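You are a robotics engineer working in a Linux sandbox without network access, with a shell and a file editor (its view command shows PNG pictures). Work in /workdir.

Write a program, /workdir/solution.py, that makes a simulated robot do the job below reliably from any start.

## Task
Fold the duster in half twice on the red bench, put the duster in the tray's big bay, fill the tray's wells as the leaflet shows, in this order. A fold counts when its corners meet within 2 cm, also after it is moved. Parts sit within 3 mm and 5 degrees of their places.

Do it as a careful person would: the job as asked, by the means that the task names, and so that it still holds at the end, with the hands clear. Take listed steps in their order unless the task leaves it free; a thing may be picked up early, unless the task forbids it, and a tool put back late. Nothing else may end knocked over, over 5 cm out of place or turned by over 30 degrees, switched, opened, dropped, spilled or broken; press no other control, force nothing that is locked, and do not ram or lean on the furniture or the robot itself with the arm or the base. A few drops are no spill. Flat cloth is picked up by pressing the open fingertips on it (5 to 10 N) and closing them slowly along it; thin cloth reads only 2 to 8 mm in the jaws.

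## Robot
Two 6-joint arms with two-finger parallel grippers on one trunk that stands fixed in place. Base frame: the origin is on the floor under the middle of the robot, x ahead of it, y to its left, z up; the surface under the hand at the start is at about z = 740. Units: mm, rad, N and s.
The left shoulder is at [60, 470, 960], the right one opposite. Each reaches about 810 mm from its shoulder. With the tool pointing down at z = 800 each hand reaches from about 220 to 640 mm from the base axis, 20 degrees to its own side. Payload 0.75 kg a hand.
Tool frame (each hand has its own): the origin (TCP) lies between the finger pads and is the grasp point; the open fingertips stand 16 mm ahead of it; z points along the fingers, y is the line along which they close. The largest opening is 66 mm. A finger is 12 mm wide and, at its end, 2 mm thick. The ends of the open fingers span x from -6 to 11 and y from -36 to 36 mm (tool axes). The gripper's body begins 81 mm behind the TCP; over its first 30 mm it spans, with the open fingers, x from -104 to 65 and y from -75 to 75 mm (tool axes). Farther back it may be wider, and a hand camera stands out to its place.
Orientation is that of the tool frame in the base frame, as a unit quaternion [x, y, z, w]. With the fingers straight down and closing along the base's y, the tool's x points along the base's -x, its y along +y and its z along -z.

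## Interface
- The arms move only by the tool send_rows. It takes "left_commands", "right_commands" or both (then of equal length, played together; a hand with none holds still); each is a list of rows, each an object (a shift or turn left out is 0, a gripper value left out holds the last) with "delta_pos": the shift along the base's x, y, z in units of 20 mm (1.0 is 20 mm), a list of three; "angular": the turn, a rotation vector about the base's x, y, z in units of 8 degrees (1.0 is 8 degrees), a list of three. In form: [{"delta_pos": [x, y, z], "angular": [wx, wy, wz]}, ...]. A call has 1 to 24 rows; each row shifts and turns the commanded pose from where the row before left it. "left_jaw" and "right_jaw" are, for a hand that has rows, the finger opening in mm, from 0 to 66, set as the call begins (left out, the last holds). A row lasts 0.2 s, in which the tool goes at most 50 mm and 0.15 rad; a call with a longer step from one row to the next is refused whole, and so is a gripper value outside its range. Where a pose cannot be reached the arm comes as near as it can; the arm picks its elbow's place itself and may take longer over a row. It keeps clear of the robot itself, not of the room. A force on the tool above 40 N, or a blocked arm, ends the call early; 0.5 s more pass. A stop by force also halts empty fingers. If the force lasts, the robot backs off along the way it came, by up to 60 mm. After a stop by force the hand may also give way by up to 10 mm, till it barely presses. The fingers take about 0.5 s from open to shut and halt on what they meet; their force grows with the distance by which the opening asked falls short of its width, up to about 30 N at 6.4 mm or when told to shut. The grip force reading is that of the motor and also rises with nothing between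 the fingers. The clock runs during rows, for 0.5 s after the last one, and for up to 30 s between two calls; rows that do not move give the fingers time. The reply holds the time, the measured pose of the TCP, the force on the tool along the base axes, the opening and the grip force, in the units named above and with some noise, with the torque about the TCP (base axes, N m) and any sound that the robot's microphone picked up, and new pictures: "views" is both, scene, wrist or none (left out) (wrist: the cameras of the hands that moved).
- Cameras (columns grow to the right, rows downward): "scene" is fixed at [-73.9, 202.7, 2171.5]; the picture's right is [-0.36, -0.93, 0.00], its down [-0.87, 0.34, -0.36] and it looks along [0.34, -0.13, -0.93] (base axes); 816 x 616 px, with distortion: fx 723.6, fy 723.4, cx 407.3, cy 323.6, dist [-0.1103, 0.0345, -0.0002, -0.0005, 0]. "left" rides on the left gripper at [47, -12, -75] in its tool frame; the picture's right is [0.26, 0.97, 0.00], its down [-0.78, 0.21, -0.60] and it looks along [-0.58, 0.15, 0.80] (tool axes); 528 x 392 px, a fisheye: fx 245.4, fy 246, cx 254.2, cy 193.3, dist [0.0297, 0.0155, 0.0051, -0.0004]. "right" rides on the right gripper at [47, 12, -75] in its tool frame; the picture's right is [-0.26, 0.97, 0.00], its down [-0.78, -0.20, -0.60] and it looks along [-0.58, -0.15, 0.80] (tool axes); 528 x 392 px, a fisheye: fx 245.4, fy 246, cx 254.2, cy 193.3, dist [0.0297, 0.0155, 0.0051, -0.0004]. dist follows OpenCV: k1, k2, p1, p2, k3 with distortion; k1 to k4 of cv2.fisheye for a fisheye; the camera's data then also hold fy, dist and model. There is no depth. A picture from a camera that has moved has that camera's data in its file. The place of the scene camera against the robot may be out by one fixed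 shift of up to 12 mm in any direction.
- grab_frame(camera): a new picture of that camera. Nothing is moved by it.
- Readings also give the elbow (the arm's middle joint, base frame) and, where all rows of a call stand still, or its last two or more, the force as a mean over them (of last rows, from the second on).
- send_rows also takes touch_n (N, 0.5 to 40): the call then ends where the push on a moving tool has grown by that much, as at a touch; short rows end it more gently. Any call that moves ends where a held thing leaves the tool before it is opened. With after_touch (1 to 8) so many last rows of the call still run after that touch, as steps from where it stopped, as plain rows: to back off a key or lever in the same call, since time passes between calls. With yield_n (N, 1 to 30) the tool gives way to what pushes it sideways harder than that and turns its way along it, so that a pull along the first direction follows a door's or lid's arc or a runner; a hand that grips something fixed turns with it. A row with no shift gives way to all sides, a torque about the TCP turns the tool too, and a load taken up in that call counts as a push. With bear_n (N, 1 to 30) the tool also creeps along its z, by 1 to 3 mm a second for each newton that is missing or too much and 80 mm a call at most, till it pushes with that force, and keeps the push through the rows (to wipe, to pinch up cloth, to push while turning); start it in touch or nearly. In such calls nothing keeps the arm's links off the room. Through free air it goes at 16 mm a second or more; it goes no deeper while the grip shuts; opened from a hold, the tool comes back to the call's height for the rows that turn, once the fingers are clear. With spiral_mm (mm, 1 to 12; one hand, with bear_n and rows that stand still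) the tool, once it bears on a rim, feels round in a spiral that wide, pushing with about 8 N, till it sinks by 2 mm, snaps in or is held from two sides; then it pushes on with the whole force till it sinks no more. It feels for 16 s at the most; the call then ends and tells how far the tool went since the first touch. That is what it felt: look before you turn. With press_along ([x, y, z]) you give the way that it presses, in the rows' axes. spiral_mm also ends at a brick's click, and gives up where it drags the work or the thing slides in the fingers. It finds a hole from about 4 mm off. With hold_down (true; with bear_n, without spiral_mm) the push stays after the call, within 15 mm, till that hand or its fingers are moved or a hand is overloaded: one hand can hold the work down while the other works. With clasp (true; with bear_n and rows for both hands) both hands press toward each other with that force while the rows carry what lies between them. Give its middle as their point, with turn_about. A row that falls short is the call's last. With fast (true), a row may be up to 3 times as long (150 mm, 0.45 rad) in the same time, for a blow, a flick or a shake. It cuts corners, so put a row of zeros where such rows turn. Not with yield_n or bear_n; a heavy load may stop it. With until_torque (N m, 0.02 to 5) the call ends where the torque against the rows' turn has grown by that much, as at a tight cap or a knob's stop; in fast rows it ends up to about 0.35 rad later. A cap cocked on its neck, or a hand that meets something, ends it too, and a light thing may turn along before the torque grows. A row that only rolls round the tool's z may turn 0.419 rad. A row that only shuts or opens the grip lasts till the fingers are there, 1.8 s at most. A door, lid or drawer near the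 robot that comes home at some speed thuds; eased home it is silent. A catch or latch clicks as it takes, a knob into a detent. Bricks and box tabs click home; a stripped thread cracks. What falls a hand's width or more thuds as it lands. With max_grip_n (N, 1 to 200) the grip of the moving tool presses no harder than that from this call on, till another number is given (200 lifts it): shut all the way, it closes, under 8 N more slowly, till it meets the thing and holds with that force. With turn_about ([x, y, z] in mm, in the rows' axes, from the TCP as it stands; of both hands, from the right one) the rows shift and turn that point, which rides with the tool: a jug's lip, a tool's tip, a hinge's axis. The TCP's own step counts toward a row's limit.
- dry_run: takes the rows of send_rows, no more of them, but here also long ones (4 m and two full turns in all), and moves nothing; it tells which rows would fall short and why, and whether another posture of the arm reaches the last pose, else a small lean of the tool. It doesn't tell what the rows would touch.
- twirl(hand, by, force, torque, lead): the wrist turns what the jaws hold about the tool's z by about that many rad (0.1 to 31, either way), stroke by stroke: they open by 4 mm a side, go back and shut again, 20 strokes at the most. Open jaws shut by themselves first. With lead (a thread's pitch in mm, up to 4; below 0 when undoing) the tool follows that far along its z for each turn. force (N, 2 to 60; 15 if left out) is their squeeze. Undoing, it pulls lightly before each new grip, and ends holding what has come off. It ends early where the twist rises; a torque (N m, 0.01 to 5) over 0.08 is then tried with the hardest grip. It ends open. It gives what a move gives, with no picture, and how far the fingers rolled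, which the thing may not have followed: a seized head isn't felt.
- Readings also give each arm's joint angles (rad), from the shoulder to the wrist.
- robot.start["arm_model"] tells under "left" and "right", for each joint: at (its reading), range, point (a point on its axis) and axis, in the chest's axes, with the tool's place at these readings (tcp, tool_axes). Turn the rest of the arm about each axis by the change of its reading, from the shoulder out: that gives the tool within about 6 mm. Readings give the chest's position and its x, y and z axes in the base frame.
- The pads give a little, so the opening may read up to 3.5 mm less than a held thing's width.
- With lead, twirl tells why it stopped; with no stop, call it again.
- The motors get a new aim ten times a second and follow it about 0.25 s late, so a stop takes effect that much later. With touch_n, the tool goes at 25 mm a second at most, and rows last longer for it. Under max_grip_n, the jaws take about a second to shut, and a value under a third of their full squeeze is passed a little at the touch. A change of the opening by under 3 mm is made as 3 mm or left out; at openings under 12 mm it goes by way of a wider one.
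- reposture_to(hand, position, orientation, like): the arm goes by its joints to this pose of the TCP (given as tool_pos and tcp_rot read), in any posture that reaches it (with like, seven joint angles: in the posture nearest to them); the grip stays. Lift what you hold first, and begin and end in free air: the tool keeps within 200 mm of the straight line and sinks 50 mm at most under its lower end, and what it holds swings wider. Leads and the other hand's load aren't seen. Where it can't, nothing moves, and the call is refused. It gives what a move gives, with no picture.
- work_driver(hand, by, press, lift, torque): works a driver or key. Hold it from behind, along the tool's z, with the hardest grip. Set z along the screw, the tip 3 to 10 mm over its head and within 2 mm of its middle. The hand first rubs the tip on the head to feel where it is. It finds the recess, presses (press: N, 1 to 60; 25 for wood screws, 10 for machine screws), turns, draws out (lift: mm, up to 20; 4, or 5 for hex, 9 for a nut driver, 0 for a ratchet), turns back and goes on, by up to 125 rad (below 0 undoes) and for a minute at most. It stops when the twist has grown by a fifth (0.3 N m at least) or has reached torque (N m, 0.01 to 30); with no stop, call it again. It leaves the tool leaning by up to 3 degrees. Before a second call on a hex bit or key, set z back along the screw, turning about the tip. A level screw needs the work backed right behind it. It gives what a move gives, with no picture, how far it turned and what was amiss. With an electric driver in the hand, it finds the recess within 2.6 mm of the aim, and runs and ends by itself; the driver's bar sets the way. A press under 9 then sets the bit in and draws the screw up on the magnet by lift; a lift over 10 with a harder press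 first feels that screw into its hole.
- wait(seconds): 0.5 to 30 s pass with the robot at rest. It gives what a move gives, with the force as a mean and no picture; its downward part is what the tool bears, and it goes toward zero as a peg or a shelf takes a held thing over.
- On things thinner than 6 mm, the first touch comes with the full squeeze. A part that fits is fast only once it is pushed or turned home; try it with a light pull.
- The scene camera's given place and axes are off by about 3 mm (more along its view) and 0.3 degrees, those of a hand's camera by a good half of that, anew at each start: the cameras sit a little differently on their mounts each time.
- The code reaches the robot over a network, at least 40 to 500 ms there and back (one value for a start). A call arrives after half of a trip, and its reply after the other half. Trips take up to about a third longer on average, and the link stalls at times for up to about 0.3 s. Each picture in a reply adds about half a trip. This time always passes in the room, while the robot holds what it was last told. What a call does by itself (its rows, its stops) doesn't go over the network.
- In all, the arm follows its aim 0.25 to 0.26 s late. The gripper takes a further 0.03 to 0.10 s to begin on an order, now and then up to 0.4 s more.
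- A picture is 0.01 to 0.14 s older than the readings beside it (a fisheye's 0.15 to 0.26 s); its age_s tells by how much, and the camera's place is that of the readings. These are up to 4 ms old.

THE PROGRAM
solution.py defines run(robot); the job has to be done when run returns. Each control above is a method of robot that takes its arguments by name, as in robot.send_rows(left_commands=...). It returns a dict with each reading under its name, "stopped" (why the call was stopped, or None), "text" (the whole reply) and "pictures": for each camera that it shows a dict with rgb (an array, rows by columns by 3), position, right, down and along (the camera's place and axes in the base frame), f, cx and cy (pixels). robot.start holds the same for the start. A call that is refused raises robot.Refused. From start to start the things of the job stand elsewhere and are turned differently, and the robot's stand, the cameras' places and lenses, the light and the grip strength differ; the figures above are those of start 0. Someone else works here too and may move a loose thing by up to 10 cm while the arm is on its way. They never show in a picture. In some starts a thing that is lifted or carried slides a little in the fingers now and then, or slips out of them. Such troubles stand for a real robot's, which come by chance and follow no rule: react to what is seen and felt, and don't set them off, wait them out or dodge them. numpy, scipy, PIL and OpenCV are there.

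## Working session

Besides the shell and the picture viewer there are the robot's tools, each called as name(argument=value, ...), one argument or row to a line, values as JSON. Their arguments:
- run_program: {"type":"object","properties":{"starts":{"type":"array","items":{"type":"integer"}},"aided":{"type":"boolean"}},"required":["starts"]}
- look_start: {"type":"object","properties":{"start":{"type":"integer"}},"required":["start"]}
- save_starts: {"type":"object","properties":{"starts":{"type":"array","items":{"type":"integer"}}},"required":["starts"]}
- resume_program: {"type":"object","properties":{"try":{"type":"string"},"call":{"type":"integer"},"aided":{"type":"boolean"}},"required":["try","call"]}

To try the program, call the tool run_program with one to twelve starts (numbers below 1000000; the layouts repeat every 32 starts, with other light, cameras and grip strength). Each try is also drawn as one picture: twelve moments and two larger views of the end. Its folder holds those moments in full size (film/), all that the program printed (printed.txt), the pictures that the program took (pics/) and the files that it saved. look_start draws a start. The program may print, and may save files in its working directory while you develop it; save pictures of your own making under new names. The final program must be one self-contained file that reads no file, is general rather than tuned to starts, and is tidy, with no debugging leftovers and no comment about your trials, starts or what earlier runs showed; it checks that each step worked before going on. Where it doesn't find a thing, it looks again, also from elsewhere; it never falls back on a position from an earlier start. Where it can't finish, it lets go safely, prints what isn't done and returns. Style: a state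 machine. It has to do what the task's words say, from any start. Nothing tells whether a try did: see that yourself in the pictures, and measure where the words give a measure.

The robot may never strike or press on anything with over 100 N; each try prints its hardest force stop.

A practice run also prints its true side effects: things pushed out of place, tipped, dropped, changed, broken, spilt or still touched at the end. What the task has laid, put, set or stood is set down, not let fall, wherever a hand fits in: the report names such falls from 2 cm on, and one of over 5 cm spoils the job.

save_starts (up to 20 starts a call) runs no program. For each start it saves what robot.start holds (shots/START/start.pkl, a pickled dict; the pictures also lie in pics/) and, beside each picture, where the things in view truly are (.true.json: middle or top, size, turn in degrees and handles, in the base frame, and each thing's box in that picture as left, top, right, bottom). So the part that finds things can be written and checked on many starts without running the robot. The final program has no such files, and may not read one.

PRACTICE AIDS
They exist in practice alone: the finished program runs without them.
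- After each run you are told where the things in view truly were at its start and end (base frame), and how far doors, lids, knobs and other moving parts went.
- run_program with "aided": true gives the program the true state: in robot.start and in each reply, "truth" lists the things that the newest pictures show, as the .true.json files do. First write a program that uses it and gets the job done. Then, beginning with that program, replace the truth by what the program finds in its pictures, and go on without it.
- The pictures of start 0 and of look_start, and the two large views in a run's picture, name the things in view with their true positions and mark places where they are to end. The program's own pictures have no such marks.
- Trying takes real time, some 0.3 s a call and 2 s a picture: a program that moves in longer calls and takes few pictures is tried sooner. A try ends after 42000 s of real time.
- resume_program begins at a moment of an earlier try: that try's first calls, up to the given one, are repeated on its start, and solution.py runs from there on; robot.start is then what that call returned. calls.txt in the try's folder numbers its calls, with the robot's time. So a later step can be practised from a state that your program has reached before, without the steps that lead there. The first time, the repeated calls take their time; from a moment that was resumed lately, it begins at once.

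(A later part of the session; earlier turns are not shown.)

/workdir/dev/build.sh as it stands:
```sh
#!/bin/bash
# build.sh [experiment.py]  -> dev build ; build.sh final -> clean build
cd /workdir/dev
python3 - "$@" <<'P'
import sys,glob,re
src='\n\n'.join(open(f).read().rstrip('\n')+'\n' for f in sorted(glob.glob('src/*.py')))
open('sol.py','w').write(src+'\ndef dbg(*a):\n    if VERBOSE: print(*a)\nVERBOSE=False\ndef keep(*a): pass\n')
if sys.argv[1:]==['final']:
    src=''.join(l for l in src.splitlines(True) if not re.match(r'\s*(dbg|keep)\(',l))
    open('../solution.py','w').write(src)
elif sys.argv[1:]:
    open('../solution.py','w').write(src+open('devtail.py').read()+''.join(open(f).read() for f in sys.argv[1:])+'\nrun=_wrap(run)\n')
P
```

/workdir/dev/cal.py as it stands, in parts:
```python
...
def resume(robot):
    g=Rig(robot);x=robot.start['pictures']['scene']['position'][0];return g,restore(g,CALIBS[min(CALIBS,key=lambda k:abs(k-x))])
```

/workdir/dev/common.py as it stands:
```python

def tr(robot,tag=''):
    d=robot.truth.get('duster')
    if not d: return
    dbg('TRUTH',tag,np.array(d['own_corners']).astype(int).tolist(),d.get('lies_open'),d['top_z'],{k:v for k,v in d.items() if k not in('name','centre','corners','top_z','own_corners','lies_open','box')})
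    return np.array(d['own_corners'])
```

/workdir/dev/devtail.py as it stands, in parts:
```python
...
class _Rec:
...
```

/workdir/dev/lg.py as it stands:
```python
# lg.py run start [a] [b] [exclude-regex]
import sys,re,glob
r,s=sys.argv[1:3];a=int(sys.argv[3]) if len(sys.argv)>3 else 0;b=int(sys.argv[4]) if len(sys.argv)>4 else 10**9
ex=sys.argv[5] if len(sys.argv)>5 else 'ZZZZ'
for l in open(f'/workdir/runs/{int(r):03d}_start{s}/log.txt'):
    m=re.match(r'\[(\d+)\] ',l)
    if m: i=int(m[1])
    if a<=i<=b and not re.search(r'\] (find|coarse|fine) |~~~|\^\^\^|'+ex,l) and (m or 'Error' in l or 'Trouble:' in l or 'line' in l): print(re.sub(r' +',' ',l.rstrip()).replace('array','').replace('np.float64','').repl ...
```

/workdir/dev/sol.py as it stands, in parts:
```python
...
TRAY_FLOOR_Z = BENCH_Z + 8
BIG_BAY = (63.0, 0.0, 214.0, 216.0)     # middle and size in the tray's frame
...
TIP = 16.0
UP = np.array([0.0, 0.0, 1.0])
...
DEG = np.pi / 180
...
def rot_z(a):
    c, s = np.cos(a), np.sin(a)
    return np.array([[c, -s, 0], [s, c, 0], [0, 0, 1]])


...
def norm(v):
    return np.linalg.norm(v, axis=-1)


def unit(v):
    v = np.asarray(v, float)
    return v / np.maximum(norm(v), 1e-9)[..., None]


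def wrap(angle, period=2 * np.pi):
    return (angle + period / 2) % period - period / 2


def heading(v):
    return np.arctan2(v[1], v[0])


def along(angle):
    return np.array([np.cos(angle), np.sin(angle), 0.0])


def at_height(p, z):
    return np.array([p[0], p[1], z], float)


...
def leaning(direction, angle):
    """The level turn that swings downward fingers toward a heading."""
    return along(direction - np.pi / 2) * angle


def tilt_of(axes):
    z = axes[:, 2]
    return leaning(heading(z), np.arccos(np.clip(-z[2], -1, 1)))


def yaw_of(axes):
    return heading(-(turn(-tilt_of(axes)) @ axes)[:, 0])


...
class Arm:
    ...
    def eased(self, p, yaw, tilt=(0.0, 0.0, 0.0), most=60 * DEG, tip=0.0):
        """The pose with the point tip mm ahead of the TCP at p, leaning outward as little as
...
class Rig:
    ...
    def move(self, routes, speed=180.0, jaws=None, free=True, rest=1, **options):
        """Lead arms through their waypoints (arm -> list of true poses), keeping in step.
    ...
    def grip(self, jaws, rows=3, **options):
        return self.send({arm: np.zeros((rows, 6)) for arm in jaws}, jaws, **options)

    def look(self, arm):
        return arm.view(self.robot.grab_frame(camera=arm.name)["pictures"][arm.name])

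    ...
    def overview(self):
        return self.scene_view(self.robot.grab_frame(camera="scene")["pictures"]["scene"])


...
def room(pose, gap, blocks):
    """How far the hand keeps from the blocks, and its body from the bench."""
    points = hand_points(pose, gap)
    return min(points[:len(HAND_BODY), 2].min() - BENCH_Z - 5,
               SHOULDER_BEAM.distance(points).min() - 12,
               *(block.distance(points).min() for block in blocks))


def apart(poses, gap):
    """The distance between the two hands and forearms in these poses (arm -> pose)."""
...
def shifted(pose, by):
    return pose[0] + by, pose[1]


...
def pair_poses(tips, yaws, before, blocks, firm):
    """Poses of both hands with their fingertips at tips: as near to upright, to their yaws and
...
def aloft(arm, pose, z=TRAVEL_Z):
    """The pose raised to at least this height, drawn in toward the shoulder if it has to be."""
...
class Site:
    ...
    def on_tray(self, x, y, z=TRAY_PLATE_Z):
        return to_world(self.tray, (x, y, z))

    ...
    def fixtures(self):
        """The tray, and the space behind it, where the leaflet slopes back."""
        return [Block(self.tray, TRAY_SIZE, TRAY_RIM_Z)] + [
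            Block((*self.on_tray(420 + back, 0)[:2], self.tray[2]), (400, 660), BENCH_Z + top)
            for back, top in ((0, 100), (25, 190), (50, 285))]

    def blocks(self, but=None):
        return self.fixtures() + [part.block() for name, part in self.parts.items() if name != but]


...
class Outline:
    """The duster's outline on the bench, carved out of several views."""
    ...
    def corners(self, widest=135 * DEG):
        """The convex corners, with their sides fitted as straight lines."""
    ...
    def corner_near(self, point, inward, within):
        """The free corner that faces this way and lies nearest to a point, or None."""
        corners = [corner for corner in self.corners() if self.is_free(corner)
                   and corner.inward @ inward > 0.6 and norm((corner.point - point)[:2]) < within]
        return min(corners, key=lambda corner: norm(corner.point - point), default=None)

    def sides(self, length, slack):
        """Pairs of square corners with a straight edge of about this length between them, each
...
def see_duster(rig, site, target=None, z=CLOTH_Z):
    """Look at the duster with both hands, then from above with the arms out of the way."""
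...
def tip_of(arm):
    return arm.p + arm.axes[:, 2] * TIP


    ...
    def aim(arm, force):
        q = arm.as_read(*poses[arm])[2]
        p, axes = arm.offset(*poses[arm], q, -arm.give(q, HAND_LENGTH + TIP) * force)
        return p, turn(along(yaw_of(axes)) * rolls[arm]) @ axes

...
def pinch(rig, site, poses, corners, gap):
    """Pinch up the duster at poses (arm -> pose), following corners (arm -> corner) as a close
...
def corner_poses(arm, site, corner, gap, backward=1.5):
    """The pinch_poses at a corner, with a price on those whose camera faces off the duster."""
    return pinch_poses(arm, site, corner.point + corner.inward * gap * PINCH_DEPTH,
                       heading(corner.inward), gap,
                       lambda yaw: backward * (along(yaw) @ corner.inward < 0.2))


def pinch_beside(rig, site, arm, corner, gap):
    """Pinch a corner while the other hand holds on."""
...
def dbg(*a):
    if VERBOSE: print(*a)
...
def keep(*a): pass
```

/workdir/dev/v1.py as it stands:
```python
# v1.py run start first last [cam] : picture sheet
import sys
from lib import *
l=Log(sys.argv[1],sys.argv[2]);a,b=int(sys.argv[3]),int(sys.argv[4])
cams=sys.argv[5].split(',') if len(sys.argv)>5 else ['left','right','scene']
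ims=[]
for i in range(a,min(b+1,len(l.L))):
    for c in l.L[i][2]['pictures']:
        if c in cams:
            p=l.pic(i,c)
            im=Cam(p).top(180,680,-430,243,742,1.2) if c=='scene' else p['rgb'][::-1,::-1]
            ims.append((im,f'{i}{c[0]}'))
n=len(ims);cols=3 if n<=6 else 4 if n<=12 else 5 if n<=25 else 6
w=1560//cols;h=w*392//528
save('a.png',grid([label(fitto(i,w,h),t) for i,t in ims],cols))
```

```bash
cd /workdir/dev; cat src/50_shapes.py src/55_parts.py
```

```text
# ---------------------------------------------------------------- the parts' looks

class Shape:
    """A part as it stands on the origin: round (one size) or square (two sizes), made of
    bands (top, share of the full size at the top, colour)."""

    def __init__(self, size, *bands):
        self.size, self.height, self.colour = size, bands[-1][0], bands[0][2]
        self.round = len(size) == 1
        self.period = 0 if self.round else np.pi / 2 if size[0] == size[1] else np.pi
        if self.round:
            rim = circle_edges(0, 0, *size, 0, 16)
            ring = circle_edges(0, 0, *size, 0, 48)[:, 0]
        else:
            rim = rectangle_edges(0, 0, *size, 0, 4, 2)
            ring = rectangle_edges(0, 0, *size, 0, 1, 0)[:, 0]
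        self.radius = norm(ring).max()
        skin, self.pieces, bottom, below = [], [[ring]], 0, 1
        for top, share, colour in bands:
            count = max(1, round((top - bottom) / 8))
            for part in (np.arange(count) + 0.5) / count:
                skin += [(p * (below + (share - below) * part) + UP * (bottom + (top - bottom) * part),
                          unit(normal + UP * (below - share) * 1.5), colour) for p, _, normal in rim]
            if below < 1:
                self.pieces.append([ring * below + UP * bottom])
            self.pieces[-1].append(ring * share + UP * top)
            bottom, below = top, share
        for p in np.r_[rim[::2, 0] * 0.85, rim[1::4, 0] * 0.45]:
            skin += [(p, -UP, self.colour), (p * below + UP * bottom, UP, bands[-1][2])]
        self.points, self.normals, self.colours = (np.array(column) for column in zip(*skin))
        self.pieces = [np.concatenate(piece) for piece in self.pieces]


def bottle(colour):
    return Shape((36,), (19, 1, colour), (45, 1, "label"), (62, 1, colour), (75, 0.58, colour),
                 (90, 0.58, "black"))


def stick(colour):
    return Shape((18, 18), (23, 1, colour), (33, 1, "band"), (56, 1, colour))


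SHAPES = {
    "soap bottle": bottle("blue"),
    "oil bottle": bottle("orange"),
    "beeswax tin": Shape((48,), (36, 1, "green")),
    "cork rubber": Shape((30, 46), (50, 1, "cork")),
    "cream filler stick": stick("cream"),
    "red filler stick": stick("red"),
    "black filler stick": stick("black"),
}

# Ranges of the log red-to-green ratio, the log green-to-blue ratio and the log brightness.
COLOURS = {
    "blue": ((-2, -0.12), (-2, -0.18), (3.4, 9)),
    "orange": ((0.26, 0.7), (0.5, 3), (3.4, 9)),
    "green": ((-2, -0.09), (0.01, 0.6), (2.6, 9)),
    "cork": ((0.195, 0.33), (0.19, 0.44), (3.7, 9)),
    "cream": ((0.0, 0.09), (0.1, 0.28), (4.2, 9)),
    "red": ((0.55, 2), (0.0, 0.3), (3.6, 9)),
    "black": ((-0.08, 0.15), (-0.16, 0.07), (0, 4.4)),
    "label": ((-0.04, 0.1), (-0.04, 0.14), (4.2, 9)),
    "band": ((-0.1, 0.12), (-0.08, 0.09), (3.9, 5.1)),
}


def colour_map(view, colour):
    """How well each pixel fits a colour, from 0 to 1."""
    if "tones" not in view.maps:
        level = np.log(cv2.GaussianBlur(balanced(view), (0, 0), 0.7) + 6)
        view.maps["tones"] = level[..., 0] - level[..., 1], level[..., 1] - level[..., 2], level.max(2)
    if colour not in view.maps:
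        beyond = [np.maximum(low - tone, tone - high) / soft for tone, (low, high), soft
                  in zip(view.maps["tones"], COLOURS[colour], (0.035, 0.04, 0.2))]
        view.maps[colour] = cv2.GaussianBlur(np.clip(1 - np.max(beyond, 0), 0, 1), (0, 0), 0.8)
    return view.maps[colour]


class Part:
    """A part in a pose: the middle of its foot, and its axes."""

    def __init__(self, name, foot, axes):
        self.name, self.shape, self.foot, self.axes = name, SHAPES[name], np.array(foot, float), axes
        self.middle = self.foot + axes[:, 2] * self.shape.height / 2
        self.lean = np.arccos(np.clip(axes[2, 2], -1, 1))

    def within(self, pose):
        return Part(self.name, (self.foot - pose[0]) @ pose[1], pose[1].T @ self.axes)

    def carried(self, pose):
        return Part(self.name, pose[0] + pose[1] @ self.foot, pose[1] @ self.axes)

    def nudged(self, change, frame=np.eye(3)):
        """Shifted and turned about its middle, along and about the frame's axes."""
        spin = turn(frame @ change[3:] * DEG)
        return Part(self.name, self.middle + frame @ change[:3] + spin @ (self.foot - self.middle),
                    spin @ self.axes)

    def skin(self):
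        return self.foot + self.shape.points @ self.axes.T

    def block(self):
        top = self.skin()[:, 2].max()
        if self.lean < 10 * DEG:
            return Block((*self.middle[:2], heading(self.axes[:, 0])), self.shape.size, top)
        place = (*self.middle[:2], heading(self.axes[:, 2]))
        return Block(place, tuple(np.ptp(to_local(place, self.skin()), axis=0)[:2]), top)

    def outline(self, view):
        """Samples of its outline as the view would show it: point, direction, outward normal."""
        sight = unit(self.middle - view.position)
        across = np.linalg.svd(sight[None])[2][1:]
        edges, hulls = [], []
        for piece in self.shape.pieces[::-1]:
            points = self.foot + piece @ self.axes.T

            def flat(p):
                return np.float32((p - view.position) @ across.T * 1e3
                                  / ((p - view.position) @ sight)[:, None])

            hull = points[cv2.convexHull(flat(points), returnPoints=False)[:, 0]]
            sides = np.roll(hull, -1, 0) - hull
            run = np.r_[0, np.cumsum(norm(sides))]
            marks = np.arange(1, run[-1], 2.0)
            side = np.searchsorted(run, marks) - 1
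            ways = unit(sides[side])
            spots = hull[side] + ways * (marks - run[side])[:, None]
            normals = unit(np.cross(ways, spots - view.position))
            normals *= np.sign((normals * (spots - points.mean(0))).sum(1))[:, None]
            shown = [all(cv2.pointPolygonTest(front, tuple(map(float, spot)), False) < 0
                         for front in hulls) for spot in flat(spots)]
            edges.append(np.stack([spots, ways, normals], 1)[shown])
            hulls.append(flat(hull))
        return np.concatenate(edges)


def likeness(shape, middles, axes, views):
    """For each pose, how much of the part's skin the views show in its own colours, less how
    much of its main colour they show just outside its outline."""
    turned = np.swapaxes(axes, 1, 2)
    points = middles[:, None] + (shape.points - UP * shape.height / 2) @ turned
    normals = shape.normals @ turned
    sums = np.zeros((4, len(middles)))
    for view in views:
        sight = view.position - points
        facing = (unit(sight) * normals).sum(-1)
        pixels = view.project(points)
        weight = sample(view.clear, pixels, cv2.INTER_NEAREST) * view.focal[0] / norm(sight)
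        fit = np.zeros(facing.shape)
        for colour in set(shape.colours):
            fit[:, shape.colours == colour] = sample(colour_map(view, colour),
                                                     pixels[:, shape.colours == colour])
        spill = view.sample(colour_map(view, shape.colour),
                            points + unit(normals - unit(sight) * facing[..., None])
                            * (shape.radius + 6))
        inner, outer = weight * np.maximum(facing - 0.1, 0), weight * (abs(facing) < 0.6)
        sums += [(inner * fit).sum(1), inner.sum(1), (outer * spill).sum(1), outer.sum(1)]
    return sums[0] / (sums[1] + 3) - sums[2] / (sums[3] + 3)


def colour_spots(shape, views, z):
    """Places at height z where patches of the part's colour and about its size show."""
    spots = []
    for view in views:
        mask = cv2.morphologyEx(((colour_map(view, shape.colour) > 0.5) * view.clear).astype(np.uint8),
                                cv2.MORPH_OPEN, disc(1))
        _, _, stats, centres = cv2.connectedComponentsWithStats(mask)
        places = view.hit(centres, z)
        share = (stats[:, cv2.CC_STAT_AREA] * (norm(places - view.position) / view.focal[0]) ** 2
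                 / (2 * shape.radius * shape.height))
        spots += list(places[1:][(share[1:] > 0.07) & (share[1:] < 2)])
    return np.reshape(spots, (-1, 3))


def stances(shape, toppled):
    """The ways it can rest: its axes before any turn, and the height of its middle."""
    if not toppled:
        return [(np.eye(3), shape.height / 2)]
    sides = dict(zip(shape.size, (0, np.pi / 2)))
    return [(rot_y(np.pi / 2) @ rot_z(roll), side / 2) for side, roll in sides.items()]


def search(name, views, spot, floor, toppled):
    """The likeliest pose near a spot, and its likeness."""
    shape, best = SHAPES[name], (-1, None)
    views = sorted((view for view in views if view.sees(spot + BALL * 15).mean() > 0.3),
                   key=lambda view: norm(view.position - spot) / view.focal[0])[:6]
    period = 2 * np.pi if toppled else shape.period
    for lying, height in stances(shape, toppled):
        place, yaws = at_height(spot, 0), np.arange(0, period + 1e-3, 0.4)
        for step in (12, 8, 4, 2, 1):
            tries = place + box_corners(*[np.linspace(-1, 1, 5 if step > 8 else 3) * step
                                          * (2 if step > 8 else 1)] * 2, yaws)
            axes = np.array([rot_z(yaw) @ lying for yaw in tries[:, 2]])
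            middles = tries * [1, 1, 0] + UP * (floor + height)
            scores = likeness(shape, middles, axes, views)
            i = np.argmax(scores)
            place, yaws = tries[i], np.unique(np.array([-1, 0, 1]) * step / 32 * (period > 0))
        if scores[i] > best[0]:
            best = scores[i], Part(name, middles[i] - axes[i][:, 2] * shape.height / 2, axes[i])
    return best


def edge_colours(view):
    if "edges" not in view.maps:
        view.maps["edges"] = np.sqrt(cv2.GaussianBlur(balanced(view), (0, 0), 0.7) + 20) * 20
    return view.maps["edges"]


def trace(part, views, spread, frame=np.eye(3), reaches=(5, 3, 2)):
    """Fit the part's outline to the edges in the views, moving it by about spread at most."""
    change, spread = np.zeros(6), np.maximum(spread, 0.01)

    def residuals(view, reach):
        now = part.nudged(change, frame)
        edges = now.outline(view)
        found, pixels, normals = snap(view, edge_colours(view), edges, reach, 8)
        own = (edges[found, 0] - now.foot) @ now.axes

        def misses(values):
            moved = part.nudged(values, frame)
            return ((view.project(moved.foot + own @ moved.axes.T) - pixels) * normals).sum(1)
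        return np.r_[:6], misses

    for reach in reaches:
        change = improve([residuals(view, reach) for view in views], change, np.zeros(6), spread,
                         max(0.6, reach / 4), steps=3)
    return part.nudged(change, frame)


def support(part, views):
    """The share of the part's outline that lies on edges in the views."""
    on, seen = 0, 1
    for view in views:
        edges = part.outline(view)
        found, pixels, _ = snap(view, edge_colours(view), edges, 3, 8)
        on += np.exp(-0.5 * (norm(view.project(edges[found, 0]) - pixels) / 0.8) ** 2).sum()
        seen += view.sees(edges[:, 0]).sum()
    return on / seen


def find_part(name, views, site, near=None):
    """The part as the views show it, upright or fallen over, or None."""
    shape = SHAPES[name]
    spots = colour_spots(shape, views, BENCH_Z + shape.height * 0.5)
    spots = spots[outside_by(to_local(site.bench, spots), 0, 0, *BENCH_SIZE) < 0]
    starts = [] if near is None else [near]
    if len(spots):
        spots = spots[np.argsort(-likeness(shape, spots, np.tile(np.eye(3), (len(spots), 1, 1)), views))]
    while len(spots) and len(starts) < 6:
        starts.append(spots[0])
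        spots = spots[norm(spots - spots[0]) > 25]
    score, part = 0.4, None
    for toppled, spot in itertools.product((False, True), starts):
        if score < 0.68:
            other = search(name, views, spot, site.floor(spot), toppled)
            if other[0] - 0.06 * toppled > score:
                score, part = other[0] - 0.06 * toppled, other[1]
    if part is None:
        dbg("find", name, 0.0, "nothing")
        return None
    views = sorted((view for view in views if view.sees(part.skin()).mean() > 0.5),
                   key=lambda view: norm(view.position - part.middle) / view.focal[0])[:3]
    swings = (0,) if shape.round or part.lean > 0.1 else (-30, -15, 0, 15, 30, 45)
    part = max((trace(part.nudged(np.r_[0, 0, 0, 0, 0, swing]), views, (4, 4, 0, 0, 0, 12),
                      reaches=(9, 5, 3, 2)) for swing in swings), key=lambda fit: support(fit, views))
    dbg("find", name, score, support(part, views), part.foot, round(part.lean / DEG), round(heading(part.axes[:, 1]) / DEG))
    return part
# ---------------------------------------------------------------- handling the parts

GRIP_HEIGHTS = {"soap bottle": 55, "oil bottle": 55, "beeswax tin": 35, "cork rubber": 43}
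STICK_GRIP_HEIGHT = 48
PART_GRIP_N = 40
WELL_DEPTH = TRAY_PLATE_Z - TRAY_FLOOR_Z


def grip_point(part):
    if part.lean > 45 * DEG:
        return at_height(part.middle + part.axes[:, 2] * 6,
                         max(part.middle[2] + 4, part.skin()[:, 2].min() + 18))
    return part.foot + part.axes[:, 2] * GRIP_HEIGHTS.get(part.name, STICK_GRIP_HEIGHT)


def width_along(part, direction):
    return np.ptp(np.concatenate(part.shape.pieces) @ (direction @ part.axes))


def hand_for(held, part):
    """The pose of a hand that gives a part, held so in it, this pose."""
    axes = part.axes @ held.axes.T
    return part.foot - axes @ held.foot, axes


def plan_grasp(arm, site, part, to_seat):
    """A pose to take the part in, with the jaws' opening; to_seat asks for the upright grasp
    that the wells leave room for."""
    shape, point = part.shape, grip_point(part)
    bearing, lying = arm.bearing(point), abs(part.lean - np.pi / 2) < 45 * DEG
    facing = heading(-part.axes[:, 2] if lying else part.axes[:, 0])
    if lying:
        yaws = facing + np.array([0, np.pi])
    elif shape.round:
        yaws = np.arange(-180, 180, 10) * DEG
    else:
        yaws = facing + np.arange(0, 2 * np.pi - 0.1, shape.period if to_seat else np.pi / 2)

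    def cost(yaw, pitch):
        if lying:
            return abs(pitch * np.cos(yaw - facing) - 45 * DEG)
        if to_seat:
            return abs(pitch) * 9 + abs(wrap(yaw)) if 0 <= pitch < 11 * DEG else np.inf
        return abs(pitch - 10 * DEG) + 0.2 * abs(wrap(yaw - bearing))

    for play, margin in ((26, 9), (16, 6), (12, 2)):
        gap = min(OPEN, max(shape.size) + play)
        pose = best_pose(arm, point, cost, gap, site.blocks(but=part.name), margin=margin, yaws=yaws,
                         also=lambda pose: arm.slack(*shifted(pose, UP * 25)) > -0.02)
        if pose:
            return pose, gap
    return None


def backed(pose, part, extra):
    """The pose from which the fingers slide over the part to grasp it."""
    depth = part.skin()[:, 2].max() - pose[0][2] + TIP
    way = unit(UP - pose[1][:, 2])
    return shifted(pose, way * (depth + extra) / way[2])


def sight_part(rig, site, name, views):
    part = find_part(name, views, site, near=site.parts[name].middle)
    if part is None:
        raise Trouble(f"the {name} is not where it was")
    site.parts[name] = part
    return part


def feel_held(rig, arm, held, spread=(2, 1.5, 1.5, 1.5, 4, 3)):
    """Look how a part sits in the jaws."""
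    view = rig.look(arm)
    if arm.gap < min(held.shape.size) - 7:
        raise Trouble(f"the {held.name} is not in the {arm.name} hand")
    return trace(held.carried(view.tool), [view], spread, view.tool[1], (9, 6, 4, 2)).within(view.tool), view


def take_part(rig, site, arm, name, to_seat):
    """Close in on a part, looking anew after each move, and grasp it. Gives its pose in the hand."""
    part = site.parts[name]
    for extra in (60, 14, 14, 14):
        plan = plan_grasp(arm, site, part, to_seat)
        if plan is None:
            raise Trouble(f"the {arm.name} hand has no way to grasp the {name}")
        hover = backed(plan[0], part, extra)
        if norm((hover[0] - arm.p)[:2]) > 30 or norm(turn_of(hover[1] @ arm.axes.T)) > 20 * DEG:
            travel(rig, {arm: hover}, jaws={arm: OPEN})
        rig.settle({arm: hover}, within=2.5, tries=2)
        before, part = part, sight_part(rig, site, name, [rig.look(arm)])
        plan = plan_grasp(arm, site, part, to_seat)
        if (plan and extra < 60 and norm(part.middle - before.middle) < 8
                and norm(turn_of(plan[0][1] @ arm.axes.T)) < 20 * DEG):
            break
    else:
        raise Trouble(f"the {name} does not keep still")
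    pose, gap = plan
    rig.move({arm: [backed(pose, part, 6)]}, jaws={arm: gap})
    rig.move({arm: [pose]}, speed=70)
    rig.settle({arm: pose}, within=1.5, tries=2)
    rig.grip({arm: 0}, rows=5, max_grip_n=PART_GRIP_N)
    dbg("grasp", name, arm.name, arm.gap, width_along(part, pose[1][:, 1]), arm.p - pose[0], yaw_of(pose[1]) / DEG, norm(tilt_of(pose[1])) / DEG)
    if not -6 < arm.gap - width_along(part, pose[1][:, 1]) < 3:
        raise Trouble(f"the jaws did not shut squarely on the {name}")
    held = part.within((arm.p, arm.axes))
    return feel_held(rig, arm, held.nudged(np.r_[0, -held.middle[1], 0, 0, 0, 0]), (2, 1, 0.5, 1, 2, 3))[0]


def low_route(arm, site, held, start, end, via):
    """Poses from start to end by way of a point, each as low as what stands there allows,
    and a cost that grows with their height; None if there is no such way."""
    blocks = site.blocks(but=held.name)
    yaws = [arm.spell(*pose)[3] for pose in (start, end)]
    tilts = [tilt_of(pose[1]) @ rot_z(yaw) for pose, yaw in zip((start, end), yaws)]
    corners = np.array([start[0], via, end[0]])
    run = np.r_[0, np.cumsum(norm(np.diff(corners, axis=0)) + 1e-3)]
    count = 2 + int(max(run[-1] / 22, abs(yaws[1] - yaws[0]) / 0.12, norm(tilts[1] - tilts[0]) / 0.12))
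    poses, lifts = [], []
    for share in np.linspace(0, 1, count):
        axes = (rot_z(np.interp(share, (0, 1), yaws))
                @ turn(tilts[0] + (tilts[1] - tilts[0]) * share) @ DOWN)
        p = np.array([np.interp(share * run[-1], run, values) for values in corners.T])
        skin = held.carried((p, axes)).skin()
        drop = UP * (BENCH_Z - skin[:, 2].min())
        lift = next((lift for lift in (14, 28, 42, 56, 76, 110)
                     if min(block.distance(skin + drop + UP * lift).min() for block in blocks) > 9
                     and room((p + drop + UP * lift, axes), arm.gap, blocks) > 7), None)
        if (lift is None or arm.slack(p + drop + UP * lift, axes) < -0.04
                or 0 < share < 1 and outside_by(to_local(site.bench, p), 0, 0, *BENCH_SIZE) > -30):
            return None
        poses.append((p + drop, axes))
        lifts.append(lift)
    lifts = ndimage.maximum_filter1d(lifts, 3)
    return ((lifts + 20.0) ** 2).sum(), [shifted(pose, UP * lift) for pose, lift in zip(poses, lifts)]


def carry(rig, site, arm, held, goal):
    """Carry a part to just over the hand's goal, round other things rather than high over them."""
    start = arm.aim
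    aside = np.cross(UP, unit(goal[0] - start[0]))
    vias = [start[0] + (goal[0] - start[0]) * share + aside * by for share, by
            in [(0.5, 0)] + list(itertools.product((0.1, 0.5, 0.95), (-140, -70, 70, 140)))]
    routes = list(filter(None, (low_route(arm, site, held, start, goal, via) for via in vias)))
    route = (min(routes, key=lambda route: route[0])[1] if routes else
             [shifted(start, UP * 25), aloft(arm, start, TRAVEL_Z + 10), aloft(arm, goal, TRAVEL_Z + 10)])
    dbg("carry", len(routes), [int(held.carried(pose).foot[2] - BENCH_Z) for pose in route])
    if not rig.move({arm: route}, speed=130) and arm.gap < min(held.shape.size) - 7:
        raise Trouble(f"the {held.name} slipped out of the {arm.name} hand")
    if rig.halt:
        raise Trouble(f"the {held.name} could not be carried: {rig.halt}")


def let_go(rig, arm, part, play):
    rig.grip({arm: min(OPEN, arm.gap + play)}, rows=3)
    arm.resync()
    rig.move({arm: [backed(arm.aim, part, 20)]}, speed=70)


def stand_part(rig, site, arm, held, spots):
    """Stand a held part on the first of the spots that has room, as upright as the grasp allows."""
    blocks = site.blocks(but=held.name)
    now = held.carried(arm.aim)
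    righting = turn(unit(np.cross(now.axes[:, 2], UP)) * now.lean) @ now.axes
    for spot in spots:
        if min(block.distance(spot) for block in blocks) < 62:
            continue
        own_yaw = yaw_of(righting @ held.axes.T)
        for swing in sorted(np.arange(-160, 161, 20) * DEG, key=abs):
            part = Part(held.name, spot, rot_z(arm.bearing(spot) + swing - own_yaw) @ righting)
            pose = hand_for(held, part)
            if room(pose, arm.gap + 20, blocks) > 10 and arm.slack(*pose) > 0.05:
                return set_down(rig, site, arm, held, part)
    raise Trouble(f"there is no room to stand the {held.name}")


def set_down(rig, site, arm, held, part):
    carry(rig, site, arm, held, hand_for(held, part))
    held, _ = feel_held(rig, arm, held)
    pose = hand_for(held, part)
    dbg("set down", held.foot, turn_of(held.axes) / DEG, part.foot)
    rig.settle({arm: shifted(pose, UP * 9)}, within=2, tries=2)
    rig.move({arm: [shifted(pose, -UP * 3)]}, speed=30, free=False)
    dbg("   down", arm.p - pose[0], arm.force)
    site.parts[part.name] = part
    let_go(rig, arm, part, 20)
    sight_part(rig, site, part.name, [rig.look(arm)])


def seated(site, name, like=None):
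    """The part in its well, turned the one of the fitting ways that is nearest to like."""
    shape, yaw = SHAPES[name], site.tray[2]
    if like is not None:
        now = heading(like.axes[:, 0])
        yaw = now if shape.round else now + wrap(yaw - now, shape.period)
    return Part(name, site.on_tray(*WELLS[name][:2], TRAY_FLOOR_Z), rot_z(yaw))


def tray_in_view(site, view, hidden=(), reaches=(10, 6, 4, 2)):
    """The tray's place as a close view shows it, and how much higher it seems there."""
    view = copy.copy(view)
    view.clear = view.clear.copy()
    for part in hidden:
        if view.sees(part.skin()).any():
            outline = view.project(part.outline(view)[:, 0]).astype(np.int32)
            cv2.fillConvexPoly(view.clear, cv2.convexHull(outline), 0)
    view.clear = cv2.erode(view.clear, disc(3))
    model = np.r_[TRAY_INNER_EDGES, rectangle_edges(0, 0, *TRAY_SIZE, TRAY_RIM_Z, 40, 5, outward=-1)]
    light = np.sqrt(edge_images(view)[2]) * 12
    mean = np.r_[site.tray, 0]
    place, misses = mean, None
    for reach in reaches:
        edges = model @ rot_z(place[2]).T
        edges[:, 0] += place[[0, 1, 3]]
        found, pixels, normals = snap(view, light, edges, reach, 6)

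        def misses(values, own=model[found, 0], pixels=pixels, normals=normals):
            return ((view.project(to_world(values, own) + UP * values[3]) - pixels) * normals).sum(1)
        place = improve([(np.r_[:4], misses)], place, mean, np.array([4, 4, 0.03, 2]),
                        max(0.6, reach / 4), steps=3)
    dbg("   tray", place * [1, 1, 57.3, 1], len(misses(place)), (abs(misses(place)) < 1).sum())
    if (abs(misses(place)) < 1).sum() < 20:
        raise Trouble("the tray is not where it was")
    return place[:3], place[3]


def line_up(rig, site, arm, held):
    """Bring the part down to just over its well, comparing the two in the hand's pictures.

    Each step goes downward, since the joints' friction spoils a step that turns back.
    Gives the part's pose in the hand, and the hand's pose with the part home.
    """
    others = [part for name, part in site.parts.items() if name != held.name]
    for height in (9, 6, 3.5, 1.5, None):
        held, view = feel_held(rig, arm, held)
        part = held.carried(view.tool)
        site.tray, rise = tray_in_view(site, view, others + [part])
        goal = seated(site, held.name, like=part)
        pose = shifted(hand_for(held, goal), UP * rise)
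        off = part.foot - at_height(goal.foot, TRAY_PLATE_Z + rise)
        dbg("   off", off, turn_of(part.axes @ goal.axes.T) / DEG, "held", held.foot, held.axes[:, 2] / DEG, rise)
        if height is None or (norm(off[:2]) < 1.2 and off[2] < 5
                              and norm(turn_of(part.axes @ goal.axes.T)) < 2 * DEG):
            return held, pose
        rig.move({arm: [shifted(pose, UP * (WELL_DEPTH + height))]}, speed=50, rest=2)


def seat_part(rig, site, arm, held):
    """Carry a held part to its well, lower it in and let it go."""
    name = held.name
    goal = seated(site, name, like=held.carried((arm.p, attitude(site.tray[2]))))
    carry(rig, site, arm, held, hand_for(held, goal))
    for _ in range(10):
        held, pose = line_up(rig, site, arm, held)
        rig.move({arm: [shifted(pose, UP * (WELL_DEPTH - 7))]}, speed=25, free=False)
        dbg("   in", arm.p - pose[0], arm.force)
        if arm.p[2] - pose[0][2] > WELL_DEPTH - 3.5:
            rig.send({arm: np.zeros((3, 6))}, bear_n=5, spiral_mm=4)
            arm.resync()
            dbg("   felt", arm.p - pose[0], arm.force)
        if arm.p[2] - pose[0][2] < WELL_DEPTH - 3.5:
            rig.move({arm: [(at_height(arm.aim[0], pose[0][2] - 1), pose[1])]}, speed=25, free=False)
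            dbg("   home", arm.p - pose[0], arm.force)
            if arm.p[2] - pose[0][2] < 6:
                site.parts[name] = seated(site, name)
                return let_go(rig, arm, site.parts[name], 11)
        rig.move({arm: [shifted(pose, UP * (WELL_DEPTH + 16))]}, speed=50, rest=2)
    raise Trouble(f"the {name} does not go into its well")
```

```bash
cd /workdir/dev; python3 lg.py 28 26; python3 lg.py 27 26 | tail -30; ls /workdir/runs
```

```text
[5] see 0.52 [159.9 321.4] [(342,-49,95),(487,-50,98),(490,265,102),(339,264,97)]
[5] TRUTH [[332,264,741],[333,260,743],[340,-46,748],[341,-49,741]] 0.50 [5. 8.]
[7] close look left [ 2.7 -2.4 0. ] 101
[9] press [('l',10,(0.4),(740.0))]
[9] pressed [('l',43,0,([-0.5,0.2,-1. ]),([-5.,8.,10.]),(([23.2,-0.6]),-3))]
[12] pinched [2.7] ['']
[12] TRUTH pinched [[322,241,741],[324,238,743],[338,-46,768],[340,-48,762]] 0.46 [4. 7.]
[15] close look right [-19.5 -22.6 0. ] 100
[17] press [('r',3,(-0.2),(743.3))]
[18] press [('r',6,(0.2),(742.9))]
[19] press [('r',8,(0.2),(742.9))]
[20] press [('r',7,(0.2),(742.9))]
[21] press [('r',11,(-0.2),(743.0))]
[21] pressed [('r',-60,21,([0.3,0.9,2. ]),([-7.,-6.,11.]),(([14.9,7. ]),178))]
[24] pinched [0.0] ['']
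[24] TRUTH pinched [[328,230,741],[329,226,743],[339,-40,778],[341,-44,776]] 0.45 [5. 5.]
[24] Traceback (most recent call last):
 File "solution.py",line 2087,in run
 File "solution.py",line 2128,in run
 File "solution.py",line 2124,in grab
 File "solution.py",line 1203,in pinch
 File "solution.py",line 1162,in check_holding
<run_path>.Trouble: the right hand does not hold the duster
[5] see 0.52 [159.9 321.4] [(342,-49,95),(487,-50,98),(490,265,102),(339,264,97)]
[5] TRUTH [[332,264,741],[333,260,743],[340,-46,748],[341,-49,741]] 0.50 [5. 8.]
[7] close look left [ 1.7 -1.5 0. ] 98
[9] pressed [('l',43,0,([-0.6,0.2,-1. ]),([ 0.,-1.,10.]),(([23.1,-0.9]),-4))]
[12] pinched [2.1] ['']
[12] TRUTH pinched [[322,242,741],[324,239,743],[339,-48,768],[340,-47,765]] 0.46 [4. 3.]
[15] close look right [-19.8 -16.2 0. ] 89
[17] pressed [('r',-60,7,([0.6,0.6,1.6]),([-8.,-6.,2.]),(([11.3,6.8]),-179))]
[20] pinched [0.0] ['']
[20] TRUTH pinched [[325,242,741],[327,239,743],[330,-32,755],[333,-34,753]] 0.46 [4. 4.]
[20] Traceback (most recent call last):
 File "solution.py",line 2073,in run
 File "solution.py",line 2114,in run
 File "solution.py",line 2110,in grab
 File "solution.py",line 1189,in pinch
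 File "solution.py",line 1148,in check_holding
<run_path>.Trouble: the right hand does not hold the duster
003_start2
004_start2
005_start2
006_start15
006_start2
006_start31
007_start15
008_start1
008_start12
008_start24
008_start26
009_start1
009_start10
009_start24
009_start28
010_start1
010_start10
010_start24
010_start26
011_start1
012_start1
013_start21
013_start31
013_start5
014_start1
014_start10
014_start21
014_start24
014_start26
014_start5
015_start1
016_start1
017_start1
018_start1
018_start10
018_start21
018_start24
018_start26
018_start5
019_start26
020_start26
021_start26
022_start26
023_start26
024_start26
025_start26
026_start26
027_start26
028_start26
```

View /workdir/start0/pics/000_scene.png

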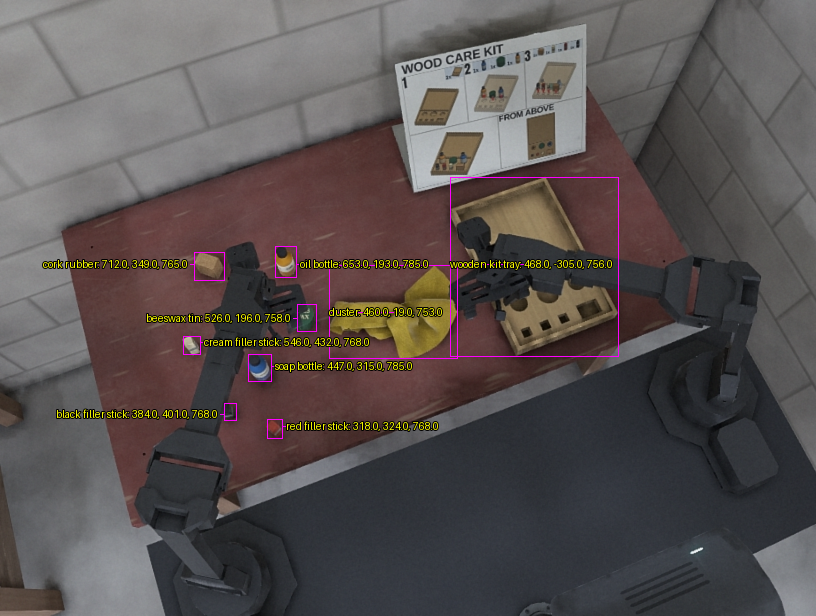

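```bash
cd /workdir/dev; cat > exp15.py <<'E'

def grab(g,site,o):
    L,R=g.arms
    S=o.sides(150,30);S.sort(key=lambda s:s[1].point[1])
    (_,D,E),(_,B,A)=S[0],S[-1]
    u=unit(A.point+B.point-D.point-E.point);v=np.cross(u,UP);h0=heading(v)
    P=pinch_beside(g,site,L,D,52)
    tip=at_height(tip_of(L)+[12,0,0],755)
    asides=(L.eased(tip,h0+35*DEG,leaning(-60*DEG,lean*DEG),tip=TIP) for lean in (42,38,34,30,25))
    g.move({L:[next(p for p in asides if p and room(p,0,site.blocks())>3)]})
    pose=next(p for _,p in corner_poses(R,site,E,50,0) if apart({R:p,L:L.aim},50)>15 and apart({R:shifted(p,UP*50),L:L.aim},66)>5)
    P.update(pinch(g,site,{R:pose},{R:E},50))
    return A,B,D,E,u,v,h0,P
def fold2(g,site,o):
    L,R=g.arms
    A,B,D,E,u,v,h0,P=grab(g,site,o);dbg('CALL',_Rec.n)
    s={a:at_height(tip_of(a),740) for a in g.arms};y0={a:yaw_of(a.axes) for a in g.arms}
    y1={L:h0-45*DEG+P[L].twist,R:h0+45*DEG+wrap(P[R].twist,np.pi)}
    def go(tips,f,speed=80):
        p=pair_poses(tips,{a:y0[a]+(y1[a]-y0[a])*f for a in g.arms},{a:a.aim for a in g.arms},site.fixtures(),[L])
        g.move({a:[p[a]] for a in p},speed,rest=2);V={a:g.look(a) for a in g.arms};keep('truth',f'{L.gap} {R.gap} {tip_of(L).round()} {[(round(yaw_of(a.axes)/DEG),round(heading(a.axes[:,2])/DEG),round(norm(tilt_of(a.axes))/DEG)) for a in g.arms]}');return V
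    drag=A.point[1]-20-70
    go({a:s[a]-u*(drag-60)*.6+UP*50 for a in s},0)
    go({a:s[a]-u*(drag-70)+UP*120 for a in s},.2)
    V=go({a:s[a]+u*(150-drag)+UP*120 for a in s},.4)
    ends={L:A.point-u*(drag+20),R:B.point-u*(drag+20)}
    def see(V,within):
        for a,k in((L,A),(R,B)):
            c=Outline([V[a]],site).corner_near(ends[a],k.inward,within);dbg('   end',a.name,c and c.point)
            if c: ends[a]=c.point
    def over(back,h):
        return {a:at_height(ends[a]-rot_z(y1[a])@P[a].offset*.9-u*back,740+h) for a in g.arms}
    see(V,60);V=go(over(70,95),.7);see(V,40);V=go(over(20,50),1);see(V,25);go(over(0,22),1,50);go(over(0,11),1,40)
    g.grip({L:20,R:20},rows=4);g.look(L);keep('truth','open');g.move({a:[aloft(a,shifted(a.aim,UP*25-a.aim[1][:,2]*35),0)] for a in g.arms},speed=80,rest=2);g.look(L);g.look(R)
def stow2(g,site,o):
    R=g.right
    C=max(o.corners(),key=lambda k:k.point[0]-k.point[1])
    pose=corner_poses(R,site,C,50,0)[0][1]
    P=pinch(g,site,{R:pose},{R:C},50)[R]
    way=along(site.tray[2]-np.pi/4);yaw=heading(-way)+P.twist
    end=site.on_tray(*BIG_BAY[:2],TRAY_FLOOR_Z)+way*100
    for back,h in((280,55),(200,62),(120,62),(50,45),(0,14)):
        g.move({R:[R.eased(end-way*back+UP*h,yaw,tip=TIP)]},speed=60);g.overview();keep('truth',R.gap)
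    g.grip({R:24},rows=4);g.move({R:[aloft(R,shifted(R.aim,UP*60),0)]},speed=80)
def run(robot):
    g,site=resume(robot)
    fold2(g,site,see_duster(g,site))
    o=see_duster(g,site);dbg('CALL',_Rec.n)
    stow2(g,site,o)
    see_duster(g,site,site.on_tray(63,0),755)
E
./build.sh common.py cal.py exp15.py
```

```text
(no output)
```

resume_program(
  try="024_start26",
  call=210,
  aided=true,
)

```text
start 26: the program ran to its end; ended at 545 s after 80 calls; force stops 0; side effects: none; picture: runs/029_start26/film.png
truly, at the start (base frame, mm): duster middle [457.0, 16.0, 755.0], its own corners [[454.0, 121.0, 741.0], [462.0, 9.0, 741.0], [518.0, -122.0, 744.0], [423.0, 57.0, 741.0]], 24% lying open; red bench top [590.0, 0.0, 740.0], turned -90.0 degrees; tray's big bay top [531.0, -305.0, 748.0], turned -90.0 degrees; oil bottle middle [310.0, 277.0, 785.0], turned -172.0 degrees; beeswax tin middle [637.0, 425.0, 758.0], turned -25.0 degrees; soap bottle middle [734.0, 329.0, 785.0], turned 58.0 degrees; red filler stick middle [385.0, 264.0, 768.0], turned -122.0 degrees; cream filler stick middle [552.0, 263.0, 768.0], turned -63.0 degrees; cork rubber middle [392.0, 422.0, 765.0], turned -34.0 degrees; wooden kit tray middle [468.0, -305.0, 756.0], turned -90.0 degrees
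truly, at the end (base frame, mm): duster middle [544.0, -320.0, 757.0], its own corners [[498.0, -279.0, 749.0], [501.0, -278.0, 749.0], [460.0, -206.0, 750.0], [460.0, -227.0, 761.0]], 27% lying open; red bench top [590.0, 0.0, 740.0], turned -90.0 degrees; tray's big bay top [531.0, -305.0, 748.0], turned -90.0 degrees; oil bottle middle [320.0, 342.0, 785.0], turned -159.0 degrees; beeswax tin middle [637.0, 425.0, 758.0], turned -25.0 degrees; soap bottle middle [734.0, 329.0, 785.0], turned 58.0 degrees; black filler stick middle [449.0, 508.0, 768.0], turned 47.0 degrees; red filler stick middle [457.0, 343.0, 768.0], turned -109.0 degrees; cream filler stick middle [558.0, 343.0, 768.0], turned -13.0 degrees; cork rubber middle [392.0, 422.0, 765.0], turned -34.0 degrees; wooden kit tray middle [468.0, -305.0, 756.0], turned -90.0 degrees
```

```bash
cd /workdir/dev; python3 lg.py 29 26 0 999 'press '; python3 v1.py 29 26 12 99
```

```text
[5] see 0.52 [159.5 321.5] [(342,-49,95),(486,-51,99),(490,265,102),(339,264,98)]
[5] TRUTH [[332,264,741],[333,260,743],[340,-46,748],[341,-49,741]] 0.50 [5. 8.]
[7] close look left [ 2.5 -1.2 0. ] 98
[9] pressed [('l',43,0,([-0.6,0.2,-1. ]),([ 2.,-4.,12.]),(([23. ,-1.1]),-4))]
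[12] pinched [2.1] ['']
[12] TRUTH pinched [[323,242,741],[325,239,743],[337,-45,770],[341,-47,764]] 0.46 [4. 7.]
[15] close look right [-10.8 -13.6 0. ] 92
[18] pressed [('r',-61,21,([-0.5,-1.2,0.7]),([ 0.,-3.,13.]),(([21.8,2.7]),172))]
[21] pinched [2.3] ['']
[21] TRUTH pinched [[333,240,741],[334,237,743],[343,-34,771],[347,-37,768]] 0.44 [4. 6.]
[21] CALL 23
[24] TRUTH 2.1 2.3 [ 375. -103. 799.] [(39,-48,24),(-51,119,36)] [[337,161,741],[339,157,743],[347,-108,814],[351,-111,810]] 0.42 [5. 6.]
[27] TRUTH 2.1 2.3 [ 374. -136. 862.] [(18,-45,30),(-42,135,21)] [[342,85,741],[344,81,743],[343,-134,871],[347,-138,868]] 0.35 [5. 6.]
[30] TRUTH 2.1 2.3 [372. -56. 850.] [(5,-43,28),(-21,130,25)] [[341,69,741],[344,65,743],[341,-48,858],[343,-52,855]] 0.25 [5. 5.]
[30] end left [346.3 67.8 742. ]
[30] end right [497.6 92. 742. ]
[33] TRUTH 2.1 2.3 [377. -8. 837.] [(-23,-17,24),(13,112,39)] [[341,69,741],[343,65,743],[348,7,844],[349,5,840]] 0.21 [5. 5.]
[33] end left None
[33] end right None
[36] TRUTH 2.1 2.3 [364. 38. 788.] [(-52,-11,25),(38,95,38)] [[341,69,741],[344,66,743],[343,61,798],[344,59,793]] 0.20 [ 5. 58. 53. 55. 50. 5.]
[36] end left [343.9 66.2 742. ]
[36] end right None
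[39] TRUTH 2.1 2.1 [364. 55. 764.] [(-51,-21,27),(46,83,43)] [[341,69,741],[342,67,744],[342,78,773],[343,76,767]] 0.19 [ 4. 33. 27. 31. 25. 6.]
[42] TRUTH 2.1 2.1 [370. 54. 758.] [(-49,-19,27),(40,79,45)] [[341,69,741],[342,68,744],[347,77,766],[349,74,760]] 0.19 [ 3. 27. 21. 24. 18. 7.]
[44] TRUTH open [[357,78,741],[357,78,742],[318,30,752],[330,35,742]] 0.21 [ 1. 63. 51. 63. 51. 16.]
[52] see 0.21 [125.5 188. ] [(356,-54,91),(516,-15,107),(517,73,90),(449,88,128),(364,77,136),(333,54,122)]
[52] TRUTH [[357,78,741],[357,78,742],[317,32,753],[330,35,742]] 0.21 [ 1. 62. 51. 62. 51. 17.]
[52] CALL 54
[55] close look right [-1.4 -0.9 0. ] 105
[57] pressed [('r',179,28,([1. ,0.5,2.1]),([-3.,-4.,10.]),(([22. ,-0.9]),36))]
[60] pinched [4.6] ['']
[60] TRUTH pinched [[366,78,741],[366,80,741],[323,36,754],[337,38,742]] 0.18 [ 2. 61. 49. 63. 51. 19.]
[62] TRUTH 4.20 [[357,-87,741],[359,-86,741],[348,-26,763],[330,-78,767]] 0.17 [ 2. 65. 39. 65. 40. 55.]
[64] TRUTH 4.20 [[397,-147,741],[398,-146,741],[372,-94,763],[367,-144,769]] 0.18 [ 1. 63. 41. 62. 42. 51.]
[66] TRUTH 4.20 [[438,-207,749],[441,-206,749],[400,-141,741],[397,-140,750]] 0.22 [ 3. 10.]
[68] TRUTH 4.20 [[471,-256,749],[474,-255,749],[447,-197,778],[445,-201,764]] 0.22 [ 3. 70. 63. 63. 15.]
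[70] TRUTH 4.40 [[498,-279,749],[501,-278,749],[460,-206,750],[460,-227,761]] 0.26 [ 3. 66. 67. 24.]
[78] see 0.30 [153.9 221.9] [(556,-414,163),(580,-405,133),(604,-417,101),(632,-396,105),(610,-218,87),(459,-205,81)]
[78] TRUTH [[498,-279,749],[501,-278,749],[460,-206,750],[460,-227,761]] 0.27 [ 3. 66. 67. 24.]
```

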